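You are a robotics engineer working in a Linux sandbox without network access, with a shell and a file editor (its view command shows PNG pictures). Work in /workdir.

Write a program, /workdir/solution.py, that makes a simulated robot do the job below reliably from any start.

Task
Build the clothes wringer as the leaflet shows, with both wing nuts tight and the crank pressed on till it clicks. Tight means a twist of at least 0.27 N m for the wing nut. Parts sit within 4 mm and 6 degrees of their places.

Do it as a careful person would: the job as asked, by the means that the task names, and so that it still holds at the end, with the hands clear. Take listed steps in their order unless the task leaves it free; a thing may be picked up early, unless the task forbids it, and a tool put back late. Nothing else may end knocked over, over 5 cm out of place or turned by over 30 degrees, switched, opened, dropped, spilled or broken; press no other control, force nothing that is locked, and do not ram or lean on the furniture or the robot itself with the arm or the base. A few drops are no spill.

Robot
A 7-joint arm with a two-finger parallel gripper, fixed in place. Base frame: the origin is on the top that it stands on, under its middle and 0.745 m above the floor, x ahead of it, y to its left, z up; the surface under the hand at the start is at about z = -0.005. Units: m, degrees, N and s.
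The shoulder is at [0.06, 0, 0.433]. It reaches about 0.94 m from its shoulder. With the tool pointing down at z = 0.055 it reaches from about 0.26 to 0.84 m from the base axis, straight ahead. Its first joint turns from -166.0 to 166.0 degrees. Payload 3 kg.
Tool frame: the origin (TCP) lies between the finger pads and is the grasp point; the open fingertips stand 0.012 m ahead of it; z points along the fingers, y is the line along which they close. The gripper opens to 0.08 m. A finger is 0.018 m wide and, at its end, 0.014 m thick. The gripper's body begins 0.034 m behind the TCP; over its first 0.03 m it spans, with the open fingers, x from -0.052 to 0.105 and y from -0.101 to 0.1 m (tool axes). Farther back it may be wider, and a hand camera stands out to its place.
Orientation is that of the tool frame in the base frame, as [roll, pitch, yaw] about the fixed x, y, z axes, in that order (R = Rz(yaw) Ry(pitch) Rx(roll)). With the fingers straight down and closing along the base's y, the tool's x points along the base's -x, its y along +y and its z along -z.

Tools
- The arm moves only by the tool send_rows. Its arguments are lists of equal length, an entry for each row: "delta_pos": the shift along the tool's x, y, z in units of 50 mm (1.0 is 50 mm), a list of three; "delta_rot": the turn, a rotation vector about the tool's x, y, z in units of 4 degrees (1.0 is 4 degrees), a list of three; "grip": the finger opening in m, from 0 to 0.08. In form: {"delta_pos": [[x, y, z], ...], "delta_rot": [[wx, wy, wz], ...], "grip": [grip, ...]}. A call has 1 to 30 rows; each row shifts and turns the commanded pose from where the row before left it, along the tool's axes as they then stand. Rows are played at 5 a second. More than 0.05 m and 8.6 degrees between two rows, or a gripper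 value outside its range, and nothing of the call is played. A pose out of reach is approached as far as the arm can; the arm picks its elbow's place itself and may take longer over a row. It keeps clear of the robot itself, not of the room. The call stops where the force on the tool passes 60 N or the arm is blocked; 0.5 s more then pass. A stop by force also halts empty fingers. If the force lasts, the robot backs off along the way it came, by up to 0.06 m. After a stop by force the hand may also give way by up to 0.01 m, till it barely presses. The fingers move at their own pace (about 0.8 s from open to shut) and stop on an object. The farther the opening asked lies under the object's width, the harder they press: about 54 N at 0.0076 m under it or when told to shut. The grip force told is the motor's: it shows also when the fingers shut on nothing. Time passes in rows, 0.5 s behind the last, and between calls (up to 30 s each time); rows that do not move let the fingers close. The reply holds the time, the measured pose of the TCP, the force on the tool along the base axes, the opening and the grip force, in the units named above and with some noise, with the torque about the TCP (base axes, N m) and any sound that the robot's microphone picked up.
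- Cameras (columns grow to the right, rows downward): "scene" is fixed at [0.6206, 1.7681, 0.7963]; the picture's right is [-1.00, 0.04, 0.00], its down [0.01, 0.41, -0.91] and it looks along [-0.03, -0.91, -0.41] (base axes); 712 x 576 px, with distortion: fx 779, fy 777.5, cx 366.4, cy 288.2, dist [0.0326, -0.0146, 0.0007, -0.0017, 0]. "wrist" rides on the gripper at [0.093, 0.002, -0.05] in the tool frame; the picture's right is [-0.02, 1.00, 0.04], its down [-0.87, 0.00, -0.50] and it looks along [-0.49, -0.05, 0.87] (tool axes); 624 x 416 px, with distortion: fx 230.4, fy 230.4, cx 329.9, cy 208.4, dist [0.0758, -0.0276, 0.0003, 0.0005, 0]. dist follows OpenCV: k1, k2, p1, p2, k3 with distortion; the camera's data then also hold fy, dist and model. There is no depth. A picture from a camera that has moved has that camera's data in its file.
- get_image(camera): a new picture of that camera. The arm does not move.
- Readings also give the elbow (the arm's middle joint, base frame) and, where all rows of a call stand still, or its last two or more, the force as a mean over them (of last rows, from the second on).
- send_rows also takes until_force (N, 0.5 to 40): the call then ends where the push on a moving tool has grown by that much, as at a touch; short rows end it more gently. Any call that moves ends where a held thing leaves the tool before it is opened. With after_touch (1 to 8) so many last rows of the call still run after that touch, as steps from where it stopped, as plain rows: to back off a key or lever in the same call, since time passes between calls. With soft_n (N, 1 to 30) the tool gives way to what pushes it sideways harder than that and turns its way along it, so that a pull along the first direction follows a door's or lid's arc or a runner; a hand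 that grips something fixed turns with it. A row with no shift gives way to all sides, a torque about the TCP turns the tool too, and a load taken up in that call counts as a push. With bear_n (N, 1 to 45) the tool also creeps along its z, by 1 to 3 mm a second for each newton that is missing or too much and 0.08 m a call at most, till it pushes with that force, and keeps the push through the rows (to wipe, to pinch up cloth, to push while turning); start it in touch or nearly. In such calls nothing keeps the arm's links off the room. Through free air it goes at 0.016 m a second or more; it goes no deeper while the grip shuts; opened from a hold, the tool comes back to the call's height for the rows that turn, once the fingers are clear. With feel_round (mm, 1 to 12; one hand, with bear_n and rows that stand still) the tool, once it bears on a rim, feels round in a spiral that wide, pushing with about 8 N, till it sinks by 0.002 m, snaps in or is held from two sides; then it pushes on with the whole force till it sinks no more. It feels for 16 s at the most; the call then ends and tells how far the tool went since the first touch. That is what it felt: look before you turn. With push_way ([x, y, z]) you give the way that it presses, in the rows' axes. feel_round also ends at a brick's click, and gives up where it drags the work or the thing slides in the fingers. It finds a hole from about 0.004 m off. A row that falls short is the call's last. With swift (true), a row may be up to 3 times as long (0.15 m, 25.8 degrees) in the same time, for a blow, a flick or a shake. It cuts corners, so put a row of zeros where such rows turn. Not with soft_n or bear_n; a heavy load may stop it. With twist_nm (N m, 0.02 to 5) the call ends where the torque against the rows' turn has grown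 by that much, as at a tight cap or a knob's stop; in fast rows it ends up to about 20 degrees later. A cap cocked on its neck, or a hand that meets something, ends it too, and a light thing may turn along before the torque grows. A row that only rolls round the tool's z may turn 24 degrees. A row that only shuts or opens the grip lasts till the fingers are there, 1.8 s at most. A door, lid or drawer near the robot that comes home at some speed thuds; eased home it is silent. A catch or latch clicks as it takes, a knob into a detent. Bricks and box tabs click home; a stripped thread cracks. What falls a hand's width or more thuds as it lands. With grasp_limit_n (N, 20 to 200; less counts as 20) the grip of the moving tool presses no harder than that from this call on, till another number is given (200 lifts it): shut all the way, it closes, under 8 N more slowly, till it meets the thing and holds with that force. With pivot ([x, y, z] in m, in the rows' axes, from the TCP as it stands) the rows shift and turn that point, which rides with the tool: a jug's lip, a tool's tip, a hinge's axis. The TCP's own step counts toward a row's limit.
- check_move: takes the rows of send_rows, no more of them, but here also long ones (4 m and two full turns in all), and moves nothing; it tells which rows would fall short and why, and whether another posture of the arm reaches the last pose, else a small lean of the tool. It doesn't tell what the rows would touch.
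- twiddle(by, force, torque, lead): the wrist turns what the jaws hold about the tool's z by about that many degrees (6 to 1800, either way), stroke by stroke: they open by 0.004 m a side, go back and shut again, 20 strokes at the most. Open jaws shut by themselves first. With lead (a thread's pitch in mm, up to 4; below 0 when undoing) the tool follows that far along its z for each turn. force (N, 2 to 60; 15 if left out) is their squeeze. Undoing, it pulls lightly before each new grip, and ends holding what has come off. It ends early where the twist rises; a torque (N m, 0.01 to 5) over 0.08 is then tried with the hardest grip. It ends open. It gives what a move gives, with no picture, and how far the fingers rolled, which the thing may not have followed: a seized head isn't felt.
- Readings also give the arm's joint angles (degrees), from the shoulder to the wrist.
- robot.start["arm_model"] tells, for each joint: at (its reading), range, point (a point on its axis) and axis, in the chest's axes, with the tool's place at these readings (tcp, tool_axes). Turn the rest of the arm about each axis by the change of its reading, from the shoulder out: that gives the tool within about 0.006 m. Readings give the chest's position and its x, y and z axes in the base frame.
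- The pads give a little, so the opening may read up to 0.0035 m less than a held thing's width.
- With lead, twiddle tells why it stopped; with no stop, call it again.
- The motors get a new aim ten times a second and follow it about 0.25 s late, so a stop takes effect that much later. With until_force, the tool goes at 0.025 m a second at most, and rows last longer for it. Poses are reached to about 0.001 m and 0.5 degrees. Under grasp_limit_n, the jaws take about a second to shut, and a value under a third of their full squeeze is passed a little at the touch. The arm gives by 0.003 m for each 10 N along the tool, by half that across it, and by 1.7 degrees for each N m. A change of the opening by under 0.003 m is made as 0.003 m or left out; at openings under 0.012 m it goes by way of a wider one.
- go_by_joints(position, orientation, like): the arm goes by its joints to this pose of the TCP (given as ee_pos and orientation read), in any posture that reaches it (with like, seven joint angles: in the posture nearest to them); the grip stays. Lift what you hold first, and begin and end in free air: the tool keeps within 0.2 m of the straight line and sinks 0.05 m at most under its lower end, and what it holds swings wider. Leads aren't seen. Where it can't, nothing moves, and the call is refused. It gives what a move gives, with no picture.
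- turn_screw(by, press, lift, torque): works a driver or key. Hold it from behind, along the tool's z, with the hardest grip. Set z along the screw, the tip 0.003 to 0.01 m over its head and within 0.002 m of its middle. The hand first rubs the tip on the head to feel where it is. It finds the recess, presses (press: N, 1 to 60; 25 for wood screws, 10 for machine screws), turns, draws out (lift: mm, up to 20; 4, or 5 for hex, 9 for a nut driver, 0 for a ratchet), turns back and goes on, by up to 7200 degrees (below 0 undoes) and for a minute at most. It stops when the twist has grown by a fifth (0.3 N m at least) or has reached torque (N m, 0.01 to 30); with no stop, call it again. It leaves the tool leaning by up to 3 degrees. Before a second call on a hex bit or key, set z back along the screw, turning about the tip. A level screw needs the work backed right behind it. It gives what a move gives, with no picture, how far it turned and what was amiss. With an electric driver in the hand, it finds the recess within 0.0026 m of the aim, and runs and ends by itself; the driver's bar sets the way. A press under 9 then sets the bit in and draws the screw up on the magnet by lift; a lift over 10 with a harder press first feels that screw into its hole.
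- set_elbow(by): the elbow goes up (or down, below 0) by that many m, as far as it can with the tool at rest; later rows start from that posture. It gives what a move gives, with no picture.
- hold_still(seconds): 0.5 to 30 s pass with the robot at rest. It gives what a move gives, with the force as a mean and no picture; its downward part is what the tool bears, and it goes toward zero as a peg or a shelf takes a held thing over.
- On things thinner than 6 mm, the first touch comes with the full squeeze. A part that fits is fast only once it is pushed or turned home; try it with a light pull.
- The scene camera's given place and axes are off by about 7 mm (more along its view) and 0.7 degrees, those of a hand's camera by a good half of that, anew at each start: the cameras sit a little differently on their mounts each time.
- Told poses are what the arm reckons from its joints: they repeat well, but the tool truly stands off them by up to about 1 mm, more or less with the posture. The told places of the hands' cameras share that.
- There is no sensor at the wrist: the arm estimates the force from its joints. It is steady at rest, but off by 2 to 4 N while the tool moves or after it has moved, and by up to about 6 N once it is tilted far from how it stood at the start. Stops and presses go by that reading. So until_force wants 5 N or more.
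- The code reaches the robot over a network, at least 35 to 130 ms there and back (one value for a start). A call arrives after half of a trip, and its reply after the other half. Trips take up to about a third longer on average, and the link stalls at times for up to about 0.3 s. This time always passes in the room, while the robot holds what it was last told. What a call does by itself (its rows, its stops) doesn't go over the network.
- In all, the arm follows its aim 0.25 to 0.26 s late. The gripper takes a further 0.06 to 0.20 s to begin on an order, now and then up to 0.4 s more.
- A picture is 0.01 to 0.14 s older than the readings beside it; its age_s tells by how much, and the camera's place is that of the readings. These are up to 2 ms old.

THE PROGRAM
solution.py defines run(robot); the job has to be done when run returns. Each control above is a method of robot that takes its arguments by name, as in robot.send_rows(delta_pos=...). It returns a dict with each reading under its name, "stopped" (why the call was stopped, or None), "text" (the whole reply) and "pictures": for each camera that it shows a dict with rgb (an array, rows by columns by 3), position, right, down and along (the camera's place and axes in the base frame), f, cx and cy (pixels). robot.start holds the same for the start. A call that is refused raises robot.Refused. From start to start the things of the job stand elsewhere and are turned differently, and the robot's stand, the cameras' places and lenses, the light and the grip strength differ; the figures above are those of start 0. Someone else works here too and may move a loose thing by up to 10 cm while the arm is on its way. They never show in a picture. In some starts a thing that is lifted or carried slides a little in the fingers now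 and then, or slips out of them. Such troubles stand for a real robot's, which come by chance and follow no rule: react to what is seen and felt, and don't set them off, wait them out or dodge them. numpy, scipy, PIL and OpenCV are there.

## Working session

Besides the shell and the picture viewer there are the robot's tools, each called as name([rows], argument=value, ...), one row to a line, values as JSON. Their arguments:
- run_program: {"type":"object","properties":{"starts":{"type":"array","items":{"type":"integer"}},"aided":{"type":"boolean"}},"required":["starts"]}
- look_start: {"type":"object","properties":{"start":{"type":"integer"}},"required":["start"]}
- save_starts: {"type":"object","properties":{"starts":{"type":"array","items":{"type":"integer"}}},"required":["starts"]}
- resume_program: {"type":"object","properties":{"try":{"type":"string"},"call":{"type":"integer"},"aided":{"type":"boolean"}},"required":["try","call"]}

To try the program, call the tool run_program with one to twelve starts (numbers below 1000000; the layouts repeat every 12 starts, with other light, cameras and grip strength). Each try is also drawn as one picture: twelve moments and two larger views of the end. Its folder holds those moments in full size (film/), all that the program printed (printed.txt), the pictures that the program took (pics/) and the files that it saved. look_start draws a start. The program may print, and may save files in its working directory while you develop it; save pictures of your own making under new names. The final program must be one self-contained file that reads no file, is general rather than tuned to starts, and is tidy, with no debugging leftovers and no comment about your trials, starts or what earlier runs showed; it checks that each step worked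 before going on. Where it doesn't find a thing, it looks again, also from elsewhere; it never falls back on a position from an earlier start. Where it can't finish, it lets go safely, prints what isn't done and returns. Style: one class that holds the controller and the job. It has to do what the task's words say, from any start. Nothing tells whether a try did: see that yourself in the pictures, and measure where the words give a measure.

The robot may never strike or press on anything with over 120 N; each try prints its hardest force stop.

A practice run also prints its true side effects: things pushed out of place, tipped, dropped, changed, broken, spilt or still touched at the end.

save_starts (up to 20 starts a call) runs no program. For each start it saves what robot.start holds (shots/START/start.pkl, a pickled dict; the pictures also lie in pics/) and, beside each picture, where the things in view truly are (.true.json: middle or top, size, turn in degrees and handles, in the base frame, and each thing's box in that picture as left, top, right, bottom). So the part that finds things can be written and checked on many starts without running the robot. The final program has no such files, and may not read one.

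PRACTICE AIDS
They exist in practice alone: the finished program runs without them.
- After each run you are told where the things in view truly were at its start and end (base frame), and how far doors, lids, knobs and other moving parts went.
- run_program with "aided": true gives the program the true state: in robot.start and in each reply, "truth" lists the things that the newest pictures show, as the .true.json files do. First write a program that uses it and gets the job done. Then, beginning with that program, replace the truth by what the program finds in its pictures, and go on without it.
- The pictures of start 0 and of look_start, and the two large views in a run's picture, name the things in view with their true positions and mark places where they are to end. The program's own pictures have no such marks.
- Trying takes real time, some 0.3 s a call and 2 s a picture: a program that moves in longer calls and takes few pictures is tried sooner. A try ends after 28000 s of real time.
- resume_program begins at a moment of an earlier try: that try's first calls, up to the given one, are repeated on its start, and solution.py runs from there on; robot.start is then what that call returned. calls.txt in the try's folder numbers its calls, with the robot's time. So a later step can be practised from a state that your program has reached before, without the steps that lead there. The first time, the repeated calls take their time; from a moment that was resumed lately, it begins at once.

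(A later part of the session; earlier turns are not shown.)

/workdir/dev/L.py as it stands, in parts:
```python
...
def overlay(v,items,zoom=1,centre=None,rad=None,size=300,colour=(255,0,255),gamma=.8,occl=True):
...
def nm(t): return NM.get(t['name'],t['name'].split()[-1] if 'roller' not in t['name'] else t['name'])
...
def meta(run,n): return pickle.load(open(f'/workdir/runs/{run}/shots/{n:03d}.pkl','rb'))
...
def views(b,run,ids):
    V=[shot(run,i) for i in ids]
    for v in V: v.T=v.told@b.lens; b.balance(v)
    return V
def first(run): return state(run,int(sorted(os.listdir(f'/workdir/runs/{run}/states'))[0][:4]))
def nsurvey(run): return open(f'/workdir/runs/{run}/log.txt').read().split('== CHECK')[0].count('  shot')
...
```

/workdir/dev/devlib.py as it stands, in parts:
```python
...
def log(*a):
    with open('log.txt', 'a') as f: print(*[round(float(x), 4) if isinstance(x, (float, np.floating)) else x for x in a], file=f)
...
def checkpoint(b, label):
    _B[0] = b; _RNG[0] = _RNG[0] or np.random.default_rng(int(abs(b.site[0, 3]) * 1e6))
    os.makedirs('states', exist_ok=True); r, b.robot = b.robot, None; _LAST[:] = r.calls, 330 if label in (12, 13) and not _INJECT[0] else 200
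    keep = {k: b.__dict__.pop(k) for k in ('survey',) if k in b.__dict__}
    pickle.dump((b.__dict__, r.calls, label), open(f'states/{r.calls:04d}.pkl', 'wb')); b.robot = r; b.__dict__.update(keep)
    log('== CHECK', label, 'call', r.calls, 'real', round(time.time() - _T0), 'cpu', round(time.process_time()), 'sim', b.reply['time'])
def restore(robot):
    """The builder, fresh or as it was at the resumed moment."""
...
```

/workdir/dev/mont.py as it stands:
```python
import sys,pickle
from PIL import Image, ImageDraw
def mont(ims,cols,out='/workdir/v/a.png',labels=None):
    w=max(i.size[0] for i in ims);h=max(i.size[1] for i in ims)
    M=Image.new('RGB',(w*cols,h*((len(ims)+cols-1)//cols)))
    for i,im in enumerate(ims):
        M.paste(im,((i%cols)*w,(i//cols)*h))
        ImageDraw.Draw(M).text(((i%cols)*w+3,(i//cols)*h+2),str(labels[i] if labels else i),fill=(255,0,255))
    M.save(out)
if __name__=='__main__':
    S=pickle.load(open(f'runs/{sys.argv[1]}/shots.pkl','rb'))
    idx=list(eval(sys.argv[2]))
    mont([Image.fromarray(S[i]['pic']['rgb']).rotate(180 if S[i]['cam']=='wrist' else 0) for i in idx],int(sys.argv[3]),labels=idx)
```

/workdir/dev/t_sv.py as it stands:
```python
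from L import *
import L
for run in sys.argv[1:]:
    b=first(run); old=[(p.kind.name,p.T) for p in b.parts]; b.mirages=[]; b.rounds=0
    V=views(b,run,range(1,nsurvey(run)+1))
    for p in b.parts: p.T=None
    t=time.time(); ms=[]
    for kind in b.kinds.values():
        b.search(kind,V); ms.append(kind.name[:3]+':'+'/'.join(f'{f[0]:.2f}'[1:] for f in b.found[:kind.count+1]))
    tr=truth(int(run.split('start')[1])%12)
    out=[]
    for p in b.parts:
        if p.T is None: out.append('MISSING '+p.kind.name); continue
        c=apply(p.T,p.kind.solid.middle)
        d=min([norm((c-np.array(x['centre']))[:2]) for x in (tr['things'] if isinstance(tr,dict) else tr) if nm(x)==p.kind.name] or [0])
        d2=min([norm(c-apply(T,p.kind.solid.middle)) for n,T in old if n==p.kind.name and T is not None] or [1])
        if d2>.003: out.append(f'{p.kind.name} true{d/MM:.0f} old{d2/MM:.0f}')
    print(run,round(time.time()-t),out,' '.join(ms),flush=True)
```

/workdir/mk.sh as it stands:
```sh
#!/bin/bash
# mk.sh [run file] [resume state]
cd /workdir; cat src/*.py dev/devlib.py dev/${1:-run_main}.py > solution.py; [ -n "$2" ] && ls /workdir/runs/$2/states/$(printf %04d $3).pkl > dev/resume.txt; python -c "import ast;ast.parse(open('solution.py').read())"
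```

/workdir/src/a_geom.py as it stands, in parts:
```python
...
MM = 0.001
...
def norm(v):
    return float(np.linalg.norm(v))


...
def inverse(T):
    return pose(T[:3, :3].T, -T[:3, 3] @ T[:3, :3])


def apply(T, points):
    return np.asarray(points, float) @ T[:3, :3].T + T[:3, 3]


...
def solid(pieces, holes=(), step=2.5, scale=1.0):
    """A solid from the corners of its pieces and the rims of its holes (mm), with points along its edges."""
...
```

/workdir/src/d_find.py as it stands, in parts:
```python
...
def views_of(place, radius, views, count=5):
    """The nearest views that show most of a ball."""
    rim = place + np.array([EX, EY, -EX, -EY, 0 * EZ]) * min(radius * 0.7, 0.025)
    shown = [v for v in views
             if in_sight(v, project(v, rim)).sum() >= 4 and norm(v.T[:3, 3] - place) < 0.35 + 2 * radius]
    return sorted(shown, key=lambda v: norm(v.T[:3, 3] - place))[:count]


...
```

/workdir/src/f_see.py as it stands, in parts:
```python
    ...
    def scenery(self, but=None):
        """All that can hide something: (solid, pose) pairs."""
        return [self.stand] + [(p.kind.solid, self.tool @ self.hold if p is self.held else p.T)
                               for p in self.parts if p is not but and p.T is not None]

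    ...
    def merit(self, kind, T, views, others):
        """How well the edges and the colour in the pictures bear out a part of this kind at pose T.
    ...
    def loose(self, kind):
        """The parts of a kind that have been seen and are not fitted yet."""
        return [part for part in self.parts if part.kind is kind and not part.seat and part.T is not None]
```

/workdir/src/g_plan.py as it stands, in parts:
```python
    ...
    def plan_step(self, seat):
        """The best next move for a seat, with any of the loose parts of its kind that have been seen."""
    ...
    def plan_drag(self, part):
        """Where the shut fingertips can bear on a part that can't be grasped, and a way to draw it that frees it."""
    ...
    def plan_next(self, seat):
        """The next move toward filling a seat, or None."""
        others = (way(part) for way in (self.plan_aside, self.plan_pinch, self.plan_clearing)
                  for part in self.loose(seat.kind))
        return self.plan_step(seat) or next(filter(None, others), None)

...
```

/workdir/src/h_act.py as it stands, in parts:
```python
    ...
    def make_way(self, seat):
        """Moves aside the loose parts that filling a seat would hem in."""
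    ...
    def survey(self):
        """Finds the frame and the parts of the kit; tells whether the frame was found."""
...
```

```bash
cd /workdir/dev && (timeout 560 python t_sv.py 047_start{84,85,86,87,88,89} & timeout 560 python t_sv.py 047_start{90,91,92,93,94,95}; wait) | cut -c1-260; cd ..; cat > dev/run_survey.py <<'E'
def run(robot):
    b, label = restore(robot)
    try:
        b.survey(); checkpoint(b, 0)
        log('missing', [p.kind.name for p in b.parts if p.T is None])
    except Exception:
        log(traceback.format_exc()); print(traceback.format_exc()[-500:])
E
./mk.sh run_survey; ls dev/t_*.py; df -h /workdir | tail -1
```

```text
047_start90 79 [] pan:.92 top:.87/.36 bar:.87/.39 dri:.78 she:.01/.47 for:.85/.82 gui:.96/.95/.37 cra:.79 nut:.78/.67 blo:.72/.71/.33 was:.89/.77/.33 spr:.73/.70/.33
047_start84 81 ['bar true1 old20'] pan:.91/.91 top:.86/.38 bar:.80/.39 dri:.79/.47 she:.91 for:.86/.81 gui:.95/.83/.38 cra:.63/.38 nut:.79/.75 blo:.73/.65/.31 was:.78/.77/.40 spr:.72/.69/.48
047_start85 66 [] pan:.91 top:.87 bar:.58/.35 dri:.75 she:.92/.33 for:.80/.80/.31 gui:.00/.85/.37 cra:.67/.33 nut:.81/.80 blo:.67/.58/.38 was:.80/.76 spr:.72/.70/.36
047_start91 72 ['pan true3 old4'] pan:.92/.91 top:.87 bar:.82 dri:.77 she:.02 for:.87/.81 gui:.98/.87 cra:.74 nut:.71/.54 blo:.66/.63 was:.92/.88/.37 spr:.77/.75/.42
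047_start86 72 [] pan:.92/.92 top:.86/.30 bar:.86/.45 dri:.78/.50 she:.97/.48 for:.88/.82 gui:.94/.94/.35 cra:.69 nut:.75/.73 blo:.71/.58/.34 was:.88/.78/.35 spr:.75/.74/.74
047_start92 80 [] pan:.95/.87 top:.87 bar:.81/.41 dri:.78 she:.90 for:.85/.80 gui:.00/.94/.39 cra:.74 nut:.83/.71 blo:.68/.66/.31 was:.86/.80/.37 spr:.77/.69/.44
047_start87 78 ['MISSING nut'] pan:.95/.91 top:.85 bar:.85/.38 dri:.78/.42 she:.87 for:.87/.85 gui:.02/.00/.36 cra:.72 nut:.76/.31 blo:.60/.55 was:.86/.81 spr:.74/.73/.48
047_start93 75 [] pan:.95/.95 top:.88 bar:.81/.80 dri:.80 she:.98/.46 for:.85/.84 gui:.98/.98/.37 cra:.71/.31 nut:.81/.73 blo:.72/.64/.36 was:.82/.77 spr:.72/.69/.35
047_start88 77 [] pan:.92 top:.85/.38 bar:.89/.88 dri:.78 she:.01 for:.83/.82/.40 gui:.98/.90/.35 cra:.65 nut:.75/.71 blo:.68/.67/.35 was:.87/.84/.84 spr:.74/.64/.39
047_start94 78 [] pan:.93/.87 top:.89 bar:.81/.36 dri:.79/.47 she:.94 for:.84/.84 gui:.95/.94/.41 cra:.76 nut:.77/.72 blo:.68/.68/.33 was:.78/.72/.35 spr:.76/.75/.56
047_start89 77 [] pan:.95 top:.88 bar:.86 dri:.78 she:.91 for:.88/.83/.31 gui:.01/.01/.37 cra:.76 nut:.76/.72 blo:.70/.69/.35 was:.88/.81/.81 spr:.74/.72/.35
047_start95 76 [] pan:.91/.91 top:.84/.35 bar:.84/.43 dri:.71 she:.93/.44 for:.83/.81 gui:.97/.96/.37 cra:.70 nut:.78/.75/.34 blo:.70/.64 was:.84/.76/.75 spr:.65/.61/.53
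dev/t_cal.py
dev/t_cal2.py
dev/t_conf.py
dev/t_find.py
dev/t_find0.py
dev/t_hold.py
dev/t_loop.py
dev/t_pan.py
dev/t_plan.py
dev/t_scale.py
dev/t_seek.py
dev/t_sf.py
dev/t_sl2.py
dev/t_stat.py
dev/t_sv.py
/dev/vda        252G   18G   65G  22% /
```

```bash
cd /workdir && grep "^missing" runs/04[247]_start*/log.txt | grep -v "\[\]"; cat dev/t_plan.py | head -40
```

```text
from L import *
def desc(b,T):
    return f"l{angle(T[:3,2],-EZ):.0f} h{(b.lean_and_heading(T)[1]-np.degrees(np.arctan2(b.frame[1,0],b.frame[0,0])))%360:.0f}"
def diag(b,p,seat):
    th=b.obstacles(p); f=lambda T,g,m: np.isfinite(b.strain(T@g.G)) and np.isfinite(b.crowding(T@g.G,g.width+m,th))
    A={i for i,g in enumerate(p.kind.grasps) if any(f(T,g,.006) for T in lookalikes(p.kind,p.T))}
    B={i for i,g in enumerate(p.kind.grasps) if g.fits and any(f(o.T,g,.005) for o in b.seat_goals(seat)[::-1])}
    print('   ',p.kind.name,apply(inverse(b.frame),p.T[:3,3])/MM,'down',-p.T[2,:3],'zdir',p.T[:3,2]@b.frame[:3,:3],'picks',len(A),'goals',len(B),'berths',len(b.berths(p,th)))
    if not A: whypick(b,p,5)
if __name__=='__main__':
  for k in map(int,sys.argv[1:]):
    b,V=builder7(k); t0=time.process_time(); line=''
    b.parts=[Record(kind=b.kinds[n],T=T,seat=None) for n,T in pickle.load(open(f'dev/fit1_{k}.pkl','rb'))[1]]
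    for seat in b.seats():
        seat.name=seat.kind.name; q=b.plan_next(seat)
        if q: p=q.part; line+=f"{seat.name[:5]}{'*'*(q.moves-1)} {q.cost:.0f} {desc(b,q.T@q.grasp.G).split()[0]}>{desc(b,q.goal.T@q.grasp.G)} d{q.goal.drop/MM:.0f} w{q.grasp.width/MM:.0f}{'' if q.grasp.firm else ' PINCH'} t{angle(q.goal.T[:3,2],EZ):.0f}| "*bool(q.cost>13.5 or not q.goal.seat)
        if not q or p.kind.name!=seat.name:
            p=[p for p in b.parts if p.kind.name==seat.name and not p.seat][0]; line+=seat.name.upper()+'?'*(p.T is None)+'| '
            if p.T is not None: diag(b,p,seat)
        p.seat=seat; p.T=seat.T if seat.name!='nut' else raised(seat.T,-.0063)
    print(k,round(time.process_time()-t0),line.replace(' r0','').replace(' t0','').replace(' d0',''))
```

run_program(starts=[200,201,202,203,204,205,206,207,208,209,210,211], aided=true)

```text
start 200: the program ran to its end; ended at 44 s after 28 calls; force stops 0; side effects: none; picture: runs/048_start200/film.png
truly, at the start (base frame, m): drip pan middle [0.71, 0.179, 0.014], turned 134.0 degrees; drive roller middle [0.755, -0.066, 0.026], turned 130.0 degrees; top roller middle [0.699, -0.015, 0.026], turned 130.0 degrees; top bar middle [0.901, -0.09, 0.022], turned 25.0 degrees; feed shelf middle [0.587, 0.324, 0.015], turned 129.0 degrees; bearing fork middle [0.283, 0.328, 0.033], turned -8.0 degrees; pressure block middle [0.322, 0.221, 0.015], turned -176.0 degrees; coil spring middle [0.327, 0.418, 0.014], turned -29.0 degrees; cloth guide middle [0.566, 0.42, 0.005], turned 69.0 degrees; steel washer middle [0.364, 0.445, 0.012], turned 130.0 degrees; bearing fork middle [0.383, 0.259, 0.033], turned 106.0 degrees; pressure block middle [0.444, 0.34, 0.015], turned 156.0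 degrees; coil spring middle [0.266, 0.469, 0.004], turned 166.0 degrees; cloth guide middle [0.432, 0.444, 0.015], turned -35.0 degrees; steel washer middle [0.417, 0.494, 0.012], turned -40.0 degrees; wringer crank middle [0.505, 0.298, 0.035], turned 130.0 degrees
truly, at the end (base frame, m): drip pan middle [0.71, 0.179, 0.014], turned 134.0 degrees; drive roller middle [0.755, -0.066, 0.026], turned 130.0 degrees; top roller middle [0.699, -0.015, 0.026], turned 130.0 degrees; top bar middle [0.901, -0.09, 0.022], turned 25.0 degrees; feed shelf middle [0.587, 0.324, 0.015], turned 129.0 degrees; bearing fork middle [0.283, 0.328, 0.033], turned -8.0 degrees; pressure block middle [0.322, 0.221, 0.015], turned -176.0 degrees; coil spring middle [0.327, 0.418, 0.014], turned -29.0 degrees; cloth guide middle [0.566, 0.42, 0.005], turned 69.0 degrees; steel washer middle [0.364, 0.445, 0.012], turned 130.0 degrees; bearing fork middle [0.383, 0.259, 0.033], turned 106.0 degrees; pressure block middle [0.444, 0.34, 0.015], turned 156.0 degrees; coil spring middle [0.266, 0.469, 0.004], turned 166.0 degrees; cloth guide middle [0.432, 0.444, 0.015], turned -35.0 degrees; steel washer middle [0.417, 0.494, 0.012], turned -40.0 degrees; wringer crank middle [0.505, 0.298, 0.035], turned 130.0 degrees

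start 201: the program ran to its end; ended at 46 s after 28 calls; force stops 0; side effects: none; picture: runs/048_start201/film.png
truly, at the start (base frame, m): drip pan middle [0.636, 0.405, 0.02], turned -33.0 degrees; drive roller middle [0.758, 0.176, 0.033], turned -33.0 degrees; top roller middle [0.686, 0.211, 0.033], turned 147.0 degrees; top bar middle [0.877, 0.069, 0.024], turned -69.0 degrees; feed shelf middle [0.445, 0.499, 0.022], turned -36.0 degrees; bearing fork middle [0.279, 0.471, 0.04], turned 154.0 degrees; pressure block middle [0.335, 0.427, 0.022], turned -93.0 degrees; coil spring middle [0.15, 0.484, 0.02], turned 63.0 degrees; cloth guide middle [0.355, 0.655, 0.011], turned 150.0 degrees; steel washer middle [0.214, 0.558, 0.019], turned -38.0 degrees; bearing fork middle [0.121, 0.403, 0.04], turned -83.0 degrees; pressure block middle [0.227, 0.365, 0.022], turned -29.0 degrees; coil spring middle [0.162, 0.513, 0.02], turned -41.0 degrees; cloth guide middle [0.293, 0.365, 0.021], turned -175.0 degrees; steel washer middle [0.248, 0.624, 0.019], turned 169.0 degrees; wringer crank middle [0.397, 0.459, 0.042], turned 147.0 degrees
truly, at the end (base frame, m): drip pan middle [0.636, 0.405, 0.02], turned -33.0 degrees; drive roller middle [0.758, 0.176, 0.033], turned -33.0 degrees; top roller middle [0.686, 0.211, 0.033], turned 147.0 degrees; top bar middle [0.877, 0.069, 0.024], turned -69.0 degrees; feed shelf middle [0.445, 0.499, 0.022], turned -36.0 degrees; bearing fork middle [0.279, 0.471, 0.04], turned 154.0 degrees; pressure block middle [0.335, 0.427, 0.022], turned -93.0 degrees; coil spring middle [0.15, 0.484, 0.02], turned 63.0 degrees; cloth guide middle [0.355, 0.655, 0.011], turned 150.0 degrees; steel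 washer middle [0.214, 0.558, 0.019], turned -38.0 degrees; bearing fork middle [0.121, 0.403, 0.04], turned -83.0 degrees; pressure block middle [0.227, 0.365, 0.022], turned -29.0 degrees; coil spring middle [0.162, 0.513, 0.02], turned -41.0 degrees; cloth guide middle [0.293, 0.365, 0.021], turned -175.0 degrees; steel washer middle [0.248, 0.624, 0.019], turned 169.0 degrees; wringer crank middle [0.397, 0.459, 0.042], turned 147.0 degrees

start 202: the program ran to its end; ended at 47 s after 28 calls; force stops 0; side effects: none; picture: runs/048_start202/film.png
truly, at the start (base frame, m): drip pan middle [0.685, 0.152, 0.014], turned -45.0 degrees; drive roller middle [0.748, -0.071, 0.026], turned -47.0 degrees; top roller middle [0.69, -0.021, 0.026], turned -47.0 degrees; top bar middle [0.834, -0.201, 0.019], turned 167.0 degrees; feed shelf middle [0.54, 0.324, 0.015], turned -47.0 degrees; bearing fork middle [0.465, 0.44, 0.033], turned 76.0 degrees; pressure block middle [0.37, 0.404, 0.015], turned -70.0 degrees; coil spring middle [0.148, 0.377, 0.004], turned 17.0 degrees; cloth guide middle [0.423, 0.387, 0.014], turned 53.0 degrees; steel washer middle [0.324, 0.424, 0.012], turned -55.0 degrees; bearing fork middle [0.211, 0.285, 0.033], turned -50.0 degrees; pressure block middle [0.317, 0.301, 0.015], turned -151.0 degrees; coil spring middle [0.243, 0.468, 0.004], turned -148.0 degrees; cloth guide middle [0.402, 0.321, 0.014], turned 97.0 degrees; steel washer middle [0.38, 0.473, 0.012], turned 153.0 degrees; wringer crank middle [0.487, 0.253, 0.012], turned 60.0 degrees
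truly, at the end (base frame, m): drip pan middle [0.685, 0.152, 0.014], turned -45.0 degrees; drive roller middle [0.748, -0.071, 0.026], turned -47.0 degrees; top roller middle [0.69, -0.021, 0.026], turned -47.0 degrees; top bar middle [0.834, -0.201, 0.019], turned 167.0 degrees; feed shelf middle [0.54, 0.324, 0.015], turned -47.0 degrees; bearing fork middle [0.465, 0.44, 0.033], turned 76.0 degrees; pressure block middle [0.37, 0.404, 0.015], turned -70.0 degrees; coil spring middle [0.148, 0.377, 0.004], turned 17.0 degrees; cloth guide middle [0.423, 0.387, 0.014], turned 53.0 degrees; steel washer middle [0.324, 0.424, 0.012], turned -55.0 degrees; bearing fork middle [0.211, 0.285, 0.033], turned -50.0 degrees; pressure block middle [0.317, 0.301, 0.015], turned -151.0 degrees; coil spring middle [0.243, 0.468, 0.004], turned -148.0 degrees; cloth guide middle [0.402, 0.321, 0.014], turned 97.0 degrees; steel washer middle [0.38, 0.473, 0.012], turned 153.0 degrees; wringer crank middle [0.487, 0.253, 0.012], turned 60.0 degrees

start 203: the program ran to its end; ended at 45 s after 28 calls; force stops 0; side effects: none; picture: runs/048_start203/film.png
truly, at the start (base frame, m): drip pan middle [0.691, 0.351, 0.017], turned -18.0 degrees; drive roller middle [0.796, 0.12, 0.029], turned -35.0 degrees; top roller middle [0.728, 0.155, 0.029], turned -35.0 degrees; top bar middle [0.887, 0.002, 0.021], turned -133.0 degrees; feed shelf middle [0.504, 0.447, 0.019], turned -40.0 degrees; bearing fork middle [0.322, 0.477, 0.037], turned 162.0 degrees; pressure block middle [0.201, 0.309, 0.013], turned -92.0 degrees; coil spring middle [0.223, 0.502, 0.008], turned 11.0 degrees; cloth guide middle [0.337, 0.313, 0.018], turned 137.0 degrees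; steel washer middle [0.285, 0.513, 0.016], turned 156.0 degrees; bearing fork middle [0.358, 0.402, 0.037], turned -73.0 degrees; pressure block middle [0.45, 0.576, 0.01], turned -88.0 degrees; coil spring middle [0.187, 0.523, 0.008], turned -81.0 degrees; cloth guide middle [0.388, 0.449, 0.018], turned 70.0 degrees; steel washer middle [0.324, 0.578, 0.016], turned 151.0 degrees; wringer crank middle [0.554, 0.485, 0.013], turned -22.0 degrees
truly, at the end (base frame, m): drip pan middle [0.691, 0.351, 0.017], turned -18.0 degrees; drive roller middle [0.796, 0.12, 0.029], turned -35.0 degrees; top roller middle [0.728, 0.155, 0.029], turned -35.0 degrees; top bar middle [0.887, 0.002, 0.021], turned -133.0 degrees; feed shelf middle [0.504, 0.447, 0.019], turned -40.0 degrees; bearing fork middle [0.322, 0.477, 0.037], turned 162.0 degrees; pressure block middle [0.201, 0.309, 0.013], turned -92.0 degrees; coil spring middle [0.223, 0.502, 0.008], turned 11.0 degrees; cloth guide middle [0.337, 0.313, 0.018], turned 137.0 degrees; steel washer middle [0.285, 0.513, 0.016], turned 156.0 degrees; bearing fork middle [0.358, 0.402, 0.037], turned -73.0 degrees; pressure block middle [0.45, 0.576, 0.01], turned -88.0 degrees; coil spring middle [0.187, 0.523, 0.008], turned -81.0 degrees; cloth guide middle [0.388, 0.449, 0.018], turned 70.0 degrees; steel washer middle [0.324, 0.578, 0.016], turned 151.0 degrees; wringer crank middle [0.554, 0.485, 0.013], turned -22.0 degrees

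start 204: the program ran to its end; ended at 45 s after 28 calls; force stops 0; side effects: none; picture: runs/048_start204/film.png
truly, at the start (base frame, m): drip pan middle [0.707, 0.144, 0.015], turned 120.0 degrees; drive roller middle [0.678, -0.04, 0.027], turned -55.0 degrees; top roller middle [0.73, -0.097, 0.027], turned -55.0 degrees; top bar middle [0.868, -0.186, 0.017], turned 43.0 degrees; feed shelf middle [0.58, 0.323, 0.016], turned -60.0 degrees; bearing fork middle [0.291, 0.291, 0.035], turned -57.0 degrees; pressure block middle [0.3, 0.208, 0.011], turned 34.0 degrees; coil spring middle [0.249, 0.446, 0.005], turned 77.0 degrees; cloth guide middle [0.535, 0.442, 0.016], turned 93.0 degrees; steel washer middle [0.375, 0.459, 0.014], turned -73.0 degrees; bearing fork middle [0.237, 0.334, 0.035], turned -123.0 degrees; pressure block middle [0.353, 0.33, 0.017], turned 44.0 degrees; coil spring middle [0.303, 0.425, 0.015], turned -110.0 degrees; cloth guide middle [0.415, 0.338, 0.016], turned 105.0 degrees; steel washer middle [0.439, 0.496, 0.014], turned -51.0 degrees; wringer crank middle [0.538, 0.262, 0.014], turned -54.0 degrees
truly, at the end (base frame, m): drip pan middle [0.707, 0.144, 0.015], turned 120.0 degrees; drive roller middle [0.678, -0.04, 0.027], turned -55.0 degrees; top roller middle [0.73, -0.097, 0.027], turned -55.0 degrees; top bar middle [0.868, -0.186, 0.017], turned 43.0 degrees; feed shelf middle [0.58, 0.323, 0.016], turned -60.0 degrees; bearing fork middle [0.291, 0.291, 0.035], turned -57.0 degrees; pressure block middle [0.3, 0.208, 0.011], turned 34.0 degrees; coil spring middle [0.249, 0.446, 0.005], turned 77.0 degrees; cloth guide middle [0.535, 0.442, 0.016], turned 93.0 degrees; steel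 washer middle [0.375, 0.459, 0.014], turned -73.0 degrees; bearing fork middle [0.237, 0.334, 0.035], turned -123.0 degrees; pressure block middle [0.353, 0.33, 0.017], turned 44.0 degrees; coil spring middle [0.303, 0.425, 0.015], turned -110.0 degrees; cloth guide middle [0.415, 0.338, 0.016], turned 105.0 degrees; steel washer middle [0.439, 0.496, 0.014], turned -51.0 degrees; wringer crank middle [0.538, 0.262, 0.014], turned -54.0 degrees

start 205: the program ran to its end; ended at 44 s after 26 calls; force stops 0; side effects: none; picture: runs/048_start205/film.png
truly, at the start (base frame, m): drip pan middle [0.791, 0.096, 0.017], turned 123.0 degrees; drive roller middle [0.809, -0.142, 0.029], turned -49.0 degrees; top roller middle [0.753, -0.093, 0.029], turned -49.0 degrees; top bar middle [0.884, -0.198, 0.028], turned -148.0 degrees; feed shelf middle [0.609, 0.25, 0.019], turned -68.0 degrees; bearing fork middle [0.351, 0.233, 0.036], turned -90.0 degrees; pressure block middle [0.437, 0.164, 0.019], turned 44.0 degrees; coil spring middle [0.346, 0.379, 0.008], turned 106.0 degrees; cloth guide middle [0.483, 0.279, 0.018], turned 167.0 degrees; steel washer middle [0.41, 0.352, 0.016], turned 131.0 degrees; bearing fork middle [0.57, 0.385, 0.027], turned 77.0 degrees; pressure block middle [0.46, 0.231, 0.019], turned 0.0 degrees; coil spring middle [0.326, 0.418, 0.008], turned 64.0 degrees; cloth guide middle [0.641, 0.315, 0.007], turned -53.0 degrees; steel washer middle [0.461, 0.401, 0.016], turned -35.0 degrees; wringer crank middle [0.566, 0.184, 0.016], turned 18.0 degrees
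truly, at the end (base frame, m): drip pan middle [0.791, 0.096, 0.017], turned 123.0 degrees; drive roller middle [0.809, -0.142, 0.029], turned -49.0 degrees; top roller middle [0.753, -0.093, 0.029], turned -49.0 degrees; top bar middle [0.884, -0.198, 0.028], turned -148.0 degrees; feed shelf middle [0.609, 0.25, 0.019], turned -68.0 degrees; bearing fork middle [0.351, 0.233, 0.036], turned -90.0 degrees; pressure block middle [0.437, 0.164, 0.019], turned 44.0 degrees; coil spring middle [0.346, 0.379, 0.008], turned 106.0 degrees; cloth guide middle [0.483, 0.279, 0.018], turned 167.0 degrees; steel washer middle [0.41, 0.352, 0.016], turned 131.0 degrees; bearing fork middle [0.57, 0.385, 0.027], turned 77.0 degrees; pressure block middle [0.46, 0.231, 0.019], turned 0.0 degrees; coil spring middle [0.326, 0.418, 0.008], turned 64.0 degrees; cloth guide middle [0.641, 0.315, 0.007], turned -53.0 degrees; steel washer middle [0.461, 0.401, 0.016], turned -35.0 degrees; wringer crank middle [0.566, 0.184, 0.016], turned 18.0 degrees

start 206: the program ran to its end; ended at 45 s after 28 calls; force stops 0; side effects: none; picture: runs/048_start206/film.png
truly, at the start (base frame, m): drip pan middle [0.697, 0.041, 0.012], turned -57.0 degrees; drive roller middle [0.723, -0.204, 0.024], turned -57.0 degrees; top roller middle [0.673, -0.144, 0.024], turned -57.0 degrees; top bar middle [0.781, -0.35, 0.012], turned 33.0 degrees; feed shelf middle [0.583, 0.218, 0.013], turned -57.0 degrees; bearing fork middle [0.453, 0.283, 0.032], turned 17.0 degrees; pressure block middle [0.392, 0.217, 0.014], turned 90.0 degrees; coil spring middle [0.342, 0.333, 0.012], turned -67.0 degrees; cloth guide middle [0.44, 0.184, 0.013], turned -38.0 degrees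; steel washer middle [0.383, 0.368, 0.01], turned -39.0 degrees; bearing fork middle [0.209, 0.217, 0.003], turned 93.0 degrees; pressure block middle [0.308, 0.199, 0.014], turned 63.0 degrees; coil spring middle [0.283, 0.316, 0.012], turned -168.0 degrees; cloth guide middle [0.532, 0.359, 0.013], turned -2.0 degrees; steel washer middle [0.45, 0.412, 0.01], turned 147.0 degrees; wringer crank middle [0.632, 0.269, 0.007], turned 115.0 degrees
truly, at the end (base frame, m): drip pan middle [0.697, 0.041, 0.012], turned -57.0 degrees; drive roller middle [0.723, -0.204, 0.024], turned -57.0 degrees; top roller middle [0.673, -0.144, 0.024], turned -57.0 degrees; top bar middle [0.781, -0.35, 0.012], turned 33.0 degrees; feed shelf middle [0.583, 0.218, 0.013], turned -57.0 degrees; bearing fork middle [0.453, 0.283, 0.032], turned 17.0 degrees; pressure block middle [0.392, 0.217, 0.014], turned 90.0 degrees; coil spring middle [0.342, 0.333, 0.012], turned -67.0 degrees; cloth guide middle [0.44, 0.184, 0.013], turned -38.0 degrees; steel washer middle [0.383, 0.368, 0.01], turned -39.0 degrees; bearing fork middle [0.209, 0.217, 0.003], turned 93.0 degrees; pressure block middle [0.308, 0.199, 0.014], turned 63.0 degrees; coil spring middle [0.283, 0.316, 0.012], turned -168.0 degrees; cloth guide middle [0.532, 0.359, 0.013], turned -2.0 degrees; steel washer middle [0.45, 0.412, 0.01], turned 147.0 degrees; wringer crank middle [0.632, 0.269, 0.007], turned 115.0 degrees

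start 207: the program ran to its end; ended at 46 s after 28 calls; force stops 0; side effects: none; picture: runs/048_start207/film.png
truly, at the start (base frame, m): drip pan middle [0.624, 0.22, 0.011], turned -44.0 degrees; drive roller middle [0.71, -0.005, 0.024], turned 137.0 degrees; top roller middle [0.647, 0.04, 0.024], turned 137.0 degrees; top bar middle [0.868, -0.046, 0.015], turned -124.0 degrees; feed shelf middle [0.469, 0.383, 0.013], turned -32.0 degrees; bearing fork middle [0.328, 0.325, 0.031], turned 83.0 degrees; pressure block middle [0.227, 0.255, 0.013], turned 176.0 degrees; coil spring middle [0.179, 0.47, 0.001], turned -172.0 degrees; cloth guide middle [0.151, 0.297, 0.012], turned -6.0 degrees; steel washer middle [0.24, 0.461, 0.01], turned -51.0 degrees; bearing fork middle [0.303, 0.265, 0.031], turned -58.0 degrees; pressure block middle [0.368, 0.376, 0.013], turned 48.0 degrees; coil spring middle [0.131, 0.454, 0.001], turned 1.0 degrees; cloth guide middle [0.166, 0.341, 0.012], turned 123.0 degrees; steel washer middle [0.296, 0.52, 0.01], turned -59.0 degrees; wringer crank middle [0.464, 0.293, 0.01], turned 54.0 degrees
truly, at the end (base frame, m): drip pan middle [0.624, 0.22, 0.011], turned -44.0 degrees; drive roller middle [0.71, -0.005, 0.024], turned 137.0 degrees; top roller middle [0.647, 0.04, 0.024], turned 137.0 degrees; top bar middle [0.868, -0.046, 0.015], turned -124.0 degrees; feed shelf middle [0.469, 0.383, 0.013], turned -32.0 degrees; bearing fork middle [0.328, 0.325, 0.031], turned 83.0 degrees; pressure block middle [0.227, 0.255, 0.013], turned 176.0 degrees; coil spring middle [0.179, 0.47, 0.001], turned -172.0 degrees; cloth guide middle [0.151, 0.297, 0.012], turned -6.0 degrees; steel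 washer middle [0.24, 0.461, 0.01], turned -51.0 degrees; bearing fork middle [0.303, 0.265, 0.031], turned -58.0 degrees; pressure block middle [0.368, 0.376, 0.013], turned 48.0 degrees; coil spring middle [0.131, 0.454, 0.001], turned 1.0 degrees; cloth guide middle [0.166, 0.341, 0.012], turned 123.0 degrees; steel washer middle [0.296, 0.52, 0.01], turned -59.0 degrees; wringer crank middle [0.464, 0.293, 0.01], turned 54.0 degrees

start 208: the program ran to its end; ended at 43 s after 28 calls; force stops 0; side effects: none; picture: runs/048_start208/film.png
truly, at the start (base frame, m): drip pan middle [0.624, 0.358, 0.011], turned -34.0 degrees; drive roller middle [0.744, 0.156, 0.024], turned -35.0 degrees; top roller middle [0.673, 0.193, 0.024], turned -35.0 degrees; top bar middle [0.866, 0.082, 0.017], turned 63.0 degrees; feed shelf middle [0.424, 0.504, 0.013], turned 148.0 degrees; bearing fork middle [0.19, 0.342, 0.032], turned -45.0 degrees; pressure block middle [0.313, 0.453, 0.013], turned 85.0 degrees; coil spring middle [0.125, 0.531, 0.001], turned 87.0 degrees; cloth guide middle [0.328, 0.509, 0.012], turned 125.0 degrees; steel washer middle [0.203, 0.573, 0.01], turned 146.0 degrees; bearing fork middle [0.201, 0.417, 0.032], turned 38.0 degrees; pressure block middle [0.374, 0.608, 0.013], turned -74.0 degrees; coil spring middle [0.174, 0.527, 0.011], turned -114.0 degrees; cloth guide middle [0.241, 0.392, 0.012], turned 71.0 degrees; steel washer middle [0.249, 0.642, 0.01], turned 143.0 degrees; wringer crank middle [0.388, 0.459, 0.034], turned 145.0 degrees
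truly, at the end (base frame, m): drip pan middle [0.624, 0.358, 0.011], turned -34.0 degrees; drive roller middle [0.744, 0.156, 0.024], turned -35.0 degrees; top roller middle [0.673, 0.193, 0.024], turned -35.0 degrees; top bar middle [0.866, 0.082, 0.017], turned 63.0 degrees; feed shelf middle [0.424, 0.504, 0.013], turned 148.0 degrees; bearing fork middle [0.19, 0.342, 0.032], turned -45.0 degrees; pressure block middle [0.313, 0.453, 0.013], turned 85.0 degrees; coil spring middle [0.125, 0.531, 0.001], turned 87.0 degrees; cloth guide middle [0.328, 0.509, 0.012], turned 125.0 degrees; steel washer middle [0.203, 0.573, 0.01], turned 146.0 degrees; bearing fork middle [0.201, 0.417, 0.032], turned 38.0 degrees; pressure block middle [0.374, 0.608, 0.013], turned -74.0 degrees; coil spring middle [0.174, 0.527, 0.011], turned -114.0 degrees; cloth guide middle [0.241, 0.392, 0.012], turned 71.0 degrees; steel washer middle [0.249, 0.642, 0.01], turned 143.0 degrees; wringer crank middle [0.388, 0.459, 0.034], turned 145.0 degrees

start 209: the program ran to its end; ended at 46 s after 28 calls; force stops 0; side effects: none; picture: runs/048_start209/film.png
truly, at the start (base frame, m): drip pan middle [0.746, 0.127, 0.016], turned -56.0 degrees; drive roller middle [0.788, -0.121, 0.028], turned -52.0 degrees; top roller middle [0.734, -0.067, 0.028], turned 128.0 degrees; top bar middle [0.805, -0.209, 0.027], turned 47.0 degrees; feed shelf middle [0.618, 0.288, 0.017], turned 144.0 degrees; bearing fork middle [0.496, 0.283, 0.035], turned 16.0 degrees; pressure block middle [0.405, 0.2, 0.018], turned 76.0 degrees; coil spring middle [0.305, 0.45, 0.007], turned 22.0 degrees; cloth guide middle [0.498, 0.374, 0.017], turned 35.0 degrees; steel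 washer middle [0.418, 0.404, 0.015], turned 113.0 degrees; bearing fork middle [0.417, 0.319, 0.035], turned -66.0 degrees; pressure block middle [0.576, 0.386, 0.018], turned 170.0 degrees; coil spring middle [0.333, 0.408, 0.007], turned -94.0 degrees; cloth guide middle [0.332, 0.23, 0.017], turned 146.0 degrees; steel washer middle [0.474, 0.453, 0.015], turned -47.0 degrees; wringer crank middle [0.595, 0.225, 0.015], turned 151.0 degrees
truly, at the end (base frame, m): drip pan middle [0.746, 0.127, 0.016], turned -56.0 degrees; drive roller middle [0.788, -0.121, 0.028], turned -52.0 degrees; top roller middle [0.734, -0.067, 0.028], turned 128.0 degrees; top bar middle [0.805, -0.209, 0.027], turned 47.0 degrees; feed shelf middle [0.618, 0.288, 0.017], turned 144.0 degrees; bearing fork middle [0.496, 0.283, 0.035], turned 16.0 degrees; pressure block middle [0.405, 0.2, 0.018], turned 76.0 degrees; coil spring middle [0.305, 0.45, 0.007], turned 22.0 degrees; cloth guide middle [0.498, 0.374, 0.017], turned 35.0 degrees; steel washer middle [0.418, 0.404, 0.015], turned 113.0 degrees; bearing fork middle [0.417, 0.319, 0.035], turned -66.0 degrees; pressure block middle [0.576, 0.386, 0.018], turned 170.0 degrees; coil spring middle [0.333, 0.408, 0.007], turned -94.0 degrees; cloth guide middle [0.332, 0.23, 0.017], turned 146.0 degrees; steel washer middle [0.474, 0.453, 0.015], turned -47.0 degrees; wringer crank middle [0.595, 0.225, 0.015], turned 151.0 degrees

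start 210: the program ran to its end; ended at 46 s after 28 calls; force stops 0; side effects: none; picture: runs/048_start210/film.png
truly, at the start (base frame, m): drip pan middle [0.614, 0.277, 0.019], turned -30.0 degrees; drive roller middle [0.741, 0.07, 0.032], turned -33.0 degrees; top roller middle [0.671, 0.105, 0.032], turned -33.0 degrees; top bar middle [0.821, -0.039, 0.029], turned -105.0 degrees; feed shelf middle [0.421, 0.393, 0.021], turned -32.0 degrees; bearing fork middle [0.272, 0.286, 0.039], turned 98.0 degrees; pressure block middle [0.331, 0.556, 0.016], turned -180.0 degrees; coil spring middle [0.127, 0.451, 0.009], turned 1.0 degrees; cloth guide middle [0.205, 0.344, 0.02], turned 125.0 degrees; steel washer middle [0.203, 0.466, 0.018], turned -11.0 degrees; bearing fork middle [0.3, 0.332, 0.039], turned 71.0 degrees; pressure block middle [0.204, 0.238, 0.021], turned -110.0 degrees; coil spring middle [0.067, 0.343, 0.009], turned 157.0 degrees; cloth guide middle [0.29, 0.478, 0.02], turned 31.0 degrees; steel washer middle [0.241, 0.529, 0.018], turned 147.0 degrees; wringer crank middle [0.18, 0.546, 0.013], turned -174.0 degrees
truly, at the end (base frame, m): drip pan middle [0.614, 0.277, 0.019], turned -30.0 degrees; drive roller middle [0.741, 0.07, 0.032], turned -33.0 degrees; top roller middle [0.671, 0.105, 0.032], turned -33.0 degrees; top bar middle [0.821, -0.039, 0.029], turned -105.0 degrees; feed shelf middle [0.421, 0.393, 0.021], turned -32.0 degrees; bearing fork middle [0.272, 0.286, 0.039], turned 98.0 degrees; pressure block middle [0.331, 0.556, 0.016], turned -180.0 degrees; coil spring middle [0.127, 0.451, 0.009], turned 1.0 degrees; cloth guide middle [0.205, 0.344, 0.02], turned 125.0 degrees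; steel washer middle [0.203, 0.466, 0.018], turned -11.0 degrees; bearing fork middle [0.3, 0.332, 0.039], turned 71.0 degrees; pressure block middle [0.204, 0.238, 0.021], turned -110.0 degrees; coil spring middle [0.067, 0.343, 0.009], turned 157.0 degrees; cloth guide middle [0.29, 0.478, 0.02], turned 31.0 degrees; steel washer middle [0.241, 0.529, 0.018], turned 147.0 degrees; wringer crank middle [0.18, 0.546, 0.013], turned -174.0 degrees

start 211: the program ran to its end; ended at 46 s after 28 calls; force stops 0; side effects: none; picture: runs/048_start211/film.png
truly, at the start (base frame, m): drip pan middle [0.501, -0.464, 0.017], turned -94.0 degrees; drive roller middle [0.365, -0.639, 0.029], turned 81.0 degrees; top roller middle [0.368, -0.564, 0.029], turned 81.0 degrees; top bar middle [0.279, -0.807, 0.018], turned 40.0 degrees; feed shelf middle [0.526, -0.255, 0.019], turned -98.0 degrees; bearing fork middle [0.253, -0.089, 0.01], turned -160.0 degrees; pressure block middle [0.438, -0.126, 0.019], turned 131.0 degrees; coil spring middle [0.399, 0.035, 0.008], turned -90.0 degrees; cloth guide middle [0.295, -0.139, 0.018], turned 64.0 degrees; steel washer middle [0.491, -0.02, 0.016], turned -113.0 degrees; bearing fork middle [0.33, -0.135, 0.037], turned 111.0 degrees; pressure block middle [0.43, -0.051, 0.019], turned -6.0 degrees; coil spring middle [0.479, 0.057, 0.008], turned -19.0 degrees; cloth guide middle [0.373, 0.013, 0.018], turned -91.0 degrees; steel washer middle [0.562, -0.031, 0.016], turned 75.0 degrees; wringer crank middle [0.604, -0.244, 0.012], turned 80.0 degrees
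truly, at the end (base frame, m): drip pan middle [0.501, -0.464, 0.017], turned -94.0 degrees; drive roller middle [0.365, -0.639, 0.029], turned 81.0 degrees; top roller middle [0.368, -0.564, 0.029], turned 81.0 degrees; top bar middle [0.279, -0.807, 0.018], turned 40.0 degrees; feed shelf middle [0.526, -0.255, 0.019], turned -98.0 degrees; bearing fork middle [0.253, -0.089, 0.01], turned -160.0 degrees; pressure block middle [0.438, -0.126, 0.019], turned 131.0 degrees; coil spring middle [0.399, 0.035, 0.008], turned -90.0 degrees; cloth guide middle [0.295, -0.139, 0.018], turned 64.0 degrees; steel washer middle [0.491, -0.02, 0.016], turned -113.0 degrees; bearing fork middle [0.33, -0.135, 0.037], turned 111.0 degrees; pressure block middle [0.43, -0.051, 0.019], turned -6.0 degrees; coil spring middle [0.479, 0.057, 0.008], turned -19.0 degrees; cloth guide middle [0.373, 0.013, 0.018], turned -91.0 degrees; steel washer middle [0.562, -0.031, 0.016], turned 75.0 degrees; wringer crank middle [0.604, -0.244, 0.012], turned 80.0 degrees
```

```bash
cd /workdir; grep -h "^missing" runs/048_start*/log.txt | tr '\n' ' '; cat > dev/t_whole.py <<'E'
"""t_whole.py RUNS: checks the survey against the truth and follows the planner through the whole job"""
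from L import *
for run in sys.argv[1:]:
    b=first(run); b.shunned=[]; t0=time.time(); out=[]; notes=[]
    tr=[t for i in range(1,nsurvey(run)+1) for t in meta(run,i)['truth'] or []]
    for p in b.parts:
        if p.T is None: notes.append('MISSING '+p.kind.name); continue
        c=apply(p.T,p.kind.solid.middle); d=min([norm(c-np.array(x['centre'])) for x in tr if nm(x)==p.kind.name] or [0])
        if d>.004: notes.append(f'{p.kind.name} off {d/MM:.0f}')
    def carry_out(q): q.part.T=q.goal.rest; notes.append('way:'+q.part.kind.name)
    b.carry_out=carry_out
    for n,seat in enumerate(b.steps):
        b.make_way(seat); seq=''; p=None
        for m in range(7):
            q=b.plan_step(seat); c='s'
            if not q: q=b.plan_next(seat); c='?' if not q else 'c' if q.part.kind is not seat.kind else 'a' if q.grasp.firm else 'p'
            if not q: seq+='D' if any(b.plan_drag(p) for p in b.loose(seat.kind)) else 'X'; break
            if q.goal.seat: seq+='!'; p=q.part; break
            seq+=c; q.part.T=q.goal.rest
        if p is None:
            p=[p for p in b.parts if p.kind is seat.kind and not p.seat][0]
            if p.T is not None: seq+=f'@{(apply(inverse(b.frame),p.T[:3,3])/MM).round()}{p.T[2,:3]}'
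        p.T,p.seat=seat.T,seat
        if seq!='!': out.append(f'{seat.kind.name}:{seq}')
    print(run,round(b.scale,3),notes,' '.join(out),round(time.time()-t0),flush=True)
E
cd dev; (timeout 560 python t_whole.py 048_start20{0,1,2,3,4,5} & timeout 560 python t_whole.py 048_start{206,207,208,209,210,211}; wait) | cut -c1-260
```

```text
missing [] missing [] missing [] missing [] missing [] missing [] missing [] missing [] missing [] missing [] missing [] missing [] 048_start200 0.982 [] nut:s! nut:ps! crank:s! 20
048_start206 1.01 [] fork:ss! bar:s! nut:s! nut:ps! crank:ss! 25
048_start201 1.02 [] bar:s! nut:s! nut:s! crank:s! 17
048_start207 1.012 [] bar:s! nut:s! nut:ps! crank:ps! 21
048_start202 0.989 ['bar off 15', 'way:crank'] nut:ps! nut:ps! crank:ss! 28
048_start208 1.041 [] bar:s! nut:s! nut:ss! crank:s! 20
048_start203 0.987 [] block:p! bar:s! nut:s! nut:s! crank:ss! 19
048_start209 0.984 [] nut:pps! nut:ps! crank:s! 28
048_start204 1.002 [] block:s! bar:s! nut:s! nut:pss! crank:ss! 29
048_start210 1.026 [] block:s! bar:s! nut:s! nut:pss! crank:ss! 22
048_start205 0.969 ['bar off 20'] nut:s! nut:s! crank:ss! 16
048_start211 0.967 [] fork:pss! bar:s! nut:s! nut:s! crank:ss! 20
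```

View /workdir/runs/048_start211/film.png

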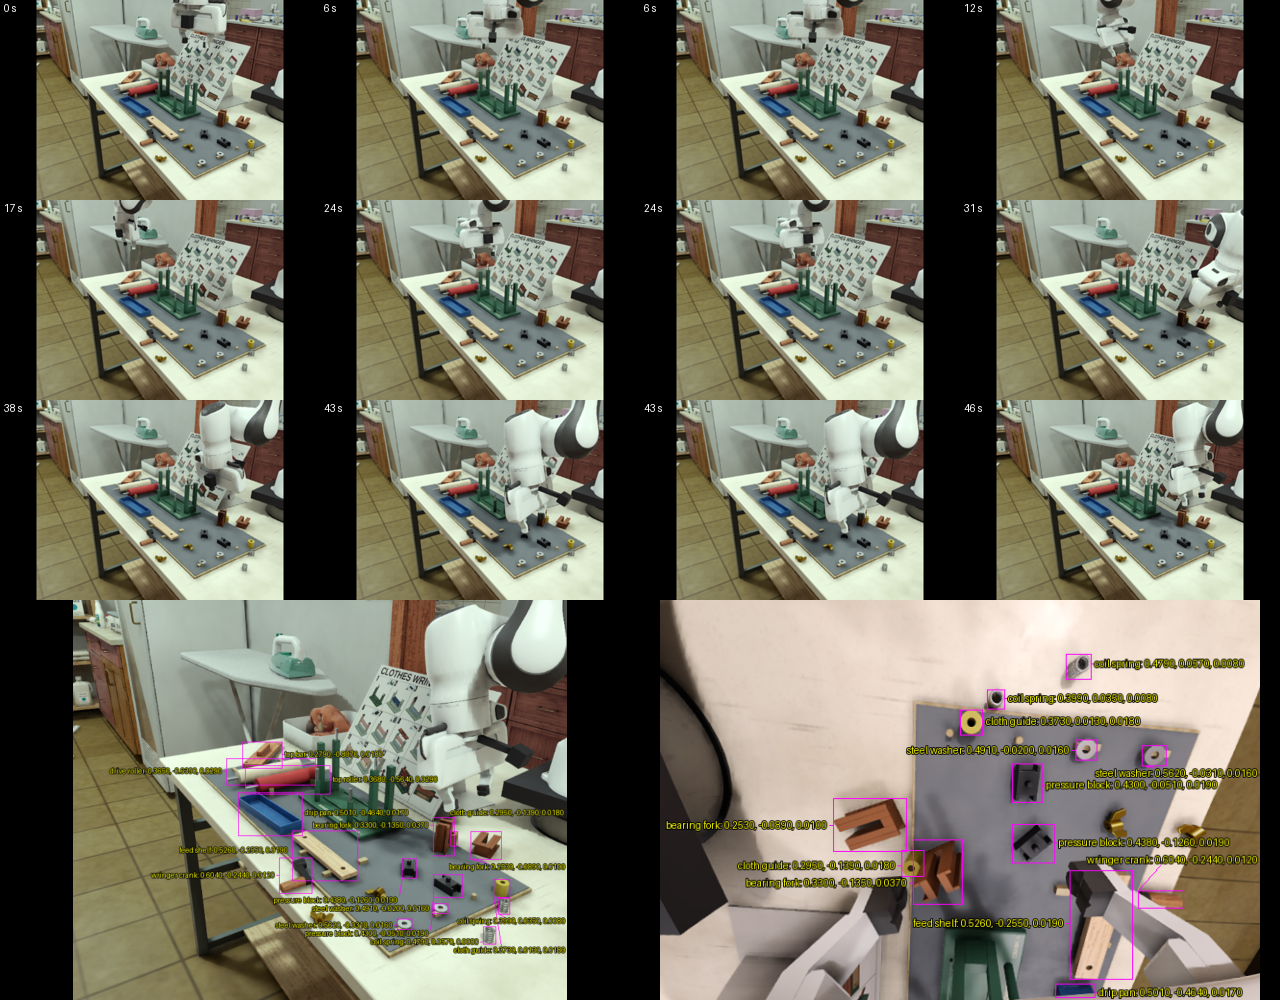

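```bash
cd /workdir && cat > dev/e2.py <<'E'
exec(open('/workdir/dev/L.py').read())
ims=[]
for run in ('048_start202','048_start205','047_start84'):
    b=first(run); p=[p for p in b.parts if p.kind.name=='bar'][0]; s=p.kind.solid; c=apply(p.T,s.middle)
    V=views_of(c,s.radius,views(b,run,range(1,nsurvey(run)+1)))
    print(run,p.T[2,:3],len(V),b.merit(p.kind,p.T,V,b.scenery(p)),b.terms)
    ims+=[overlay(v,[(s,p.T)],centre=c,rad=.14,size=400) for v in (V+V)[:3]]
mont(ims,3)
E
python dev/e2.py
```

```text
048_start202 [0.09 0.04 0.99] 2 0.5886005610030743 (0.46, 0.54, 0.03)
048_start205 [ 0.   -0.02  1.  ] 4 0.605689366916325 (0.47, 0.61, 0.05)
047_start84 [0.03 0.16 0.99] 3 0.594340214224202 (0.46, 0.76, 0.24)
```

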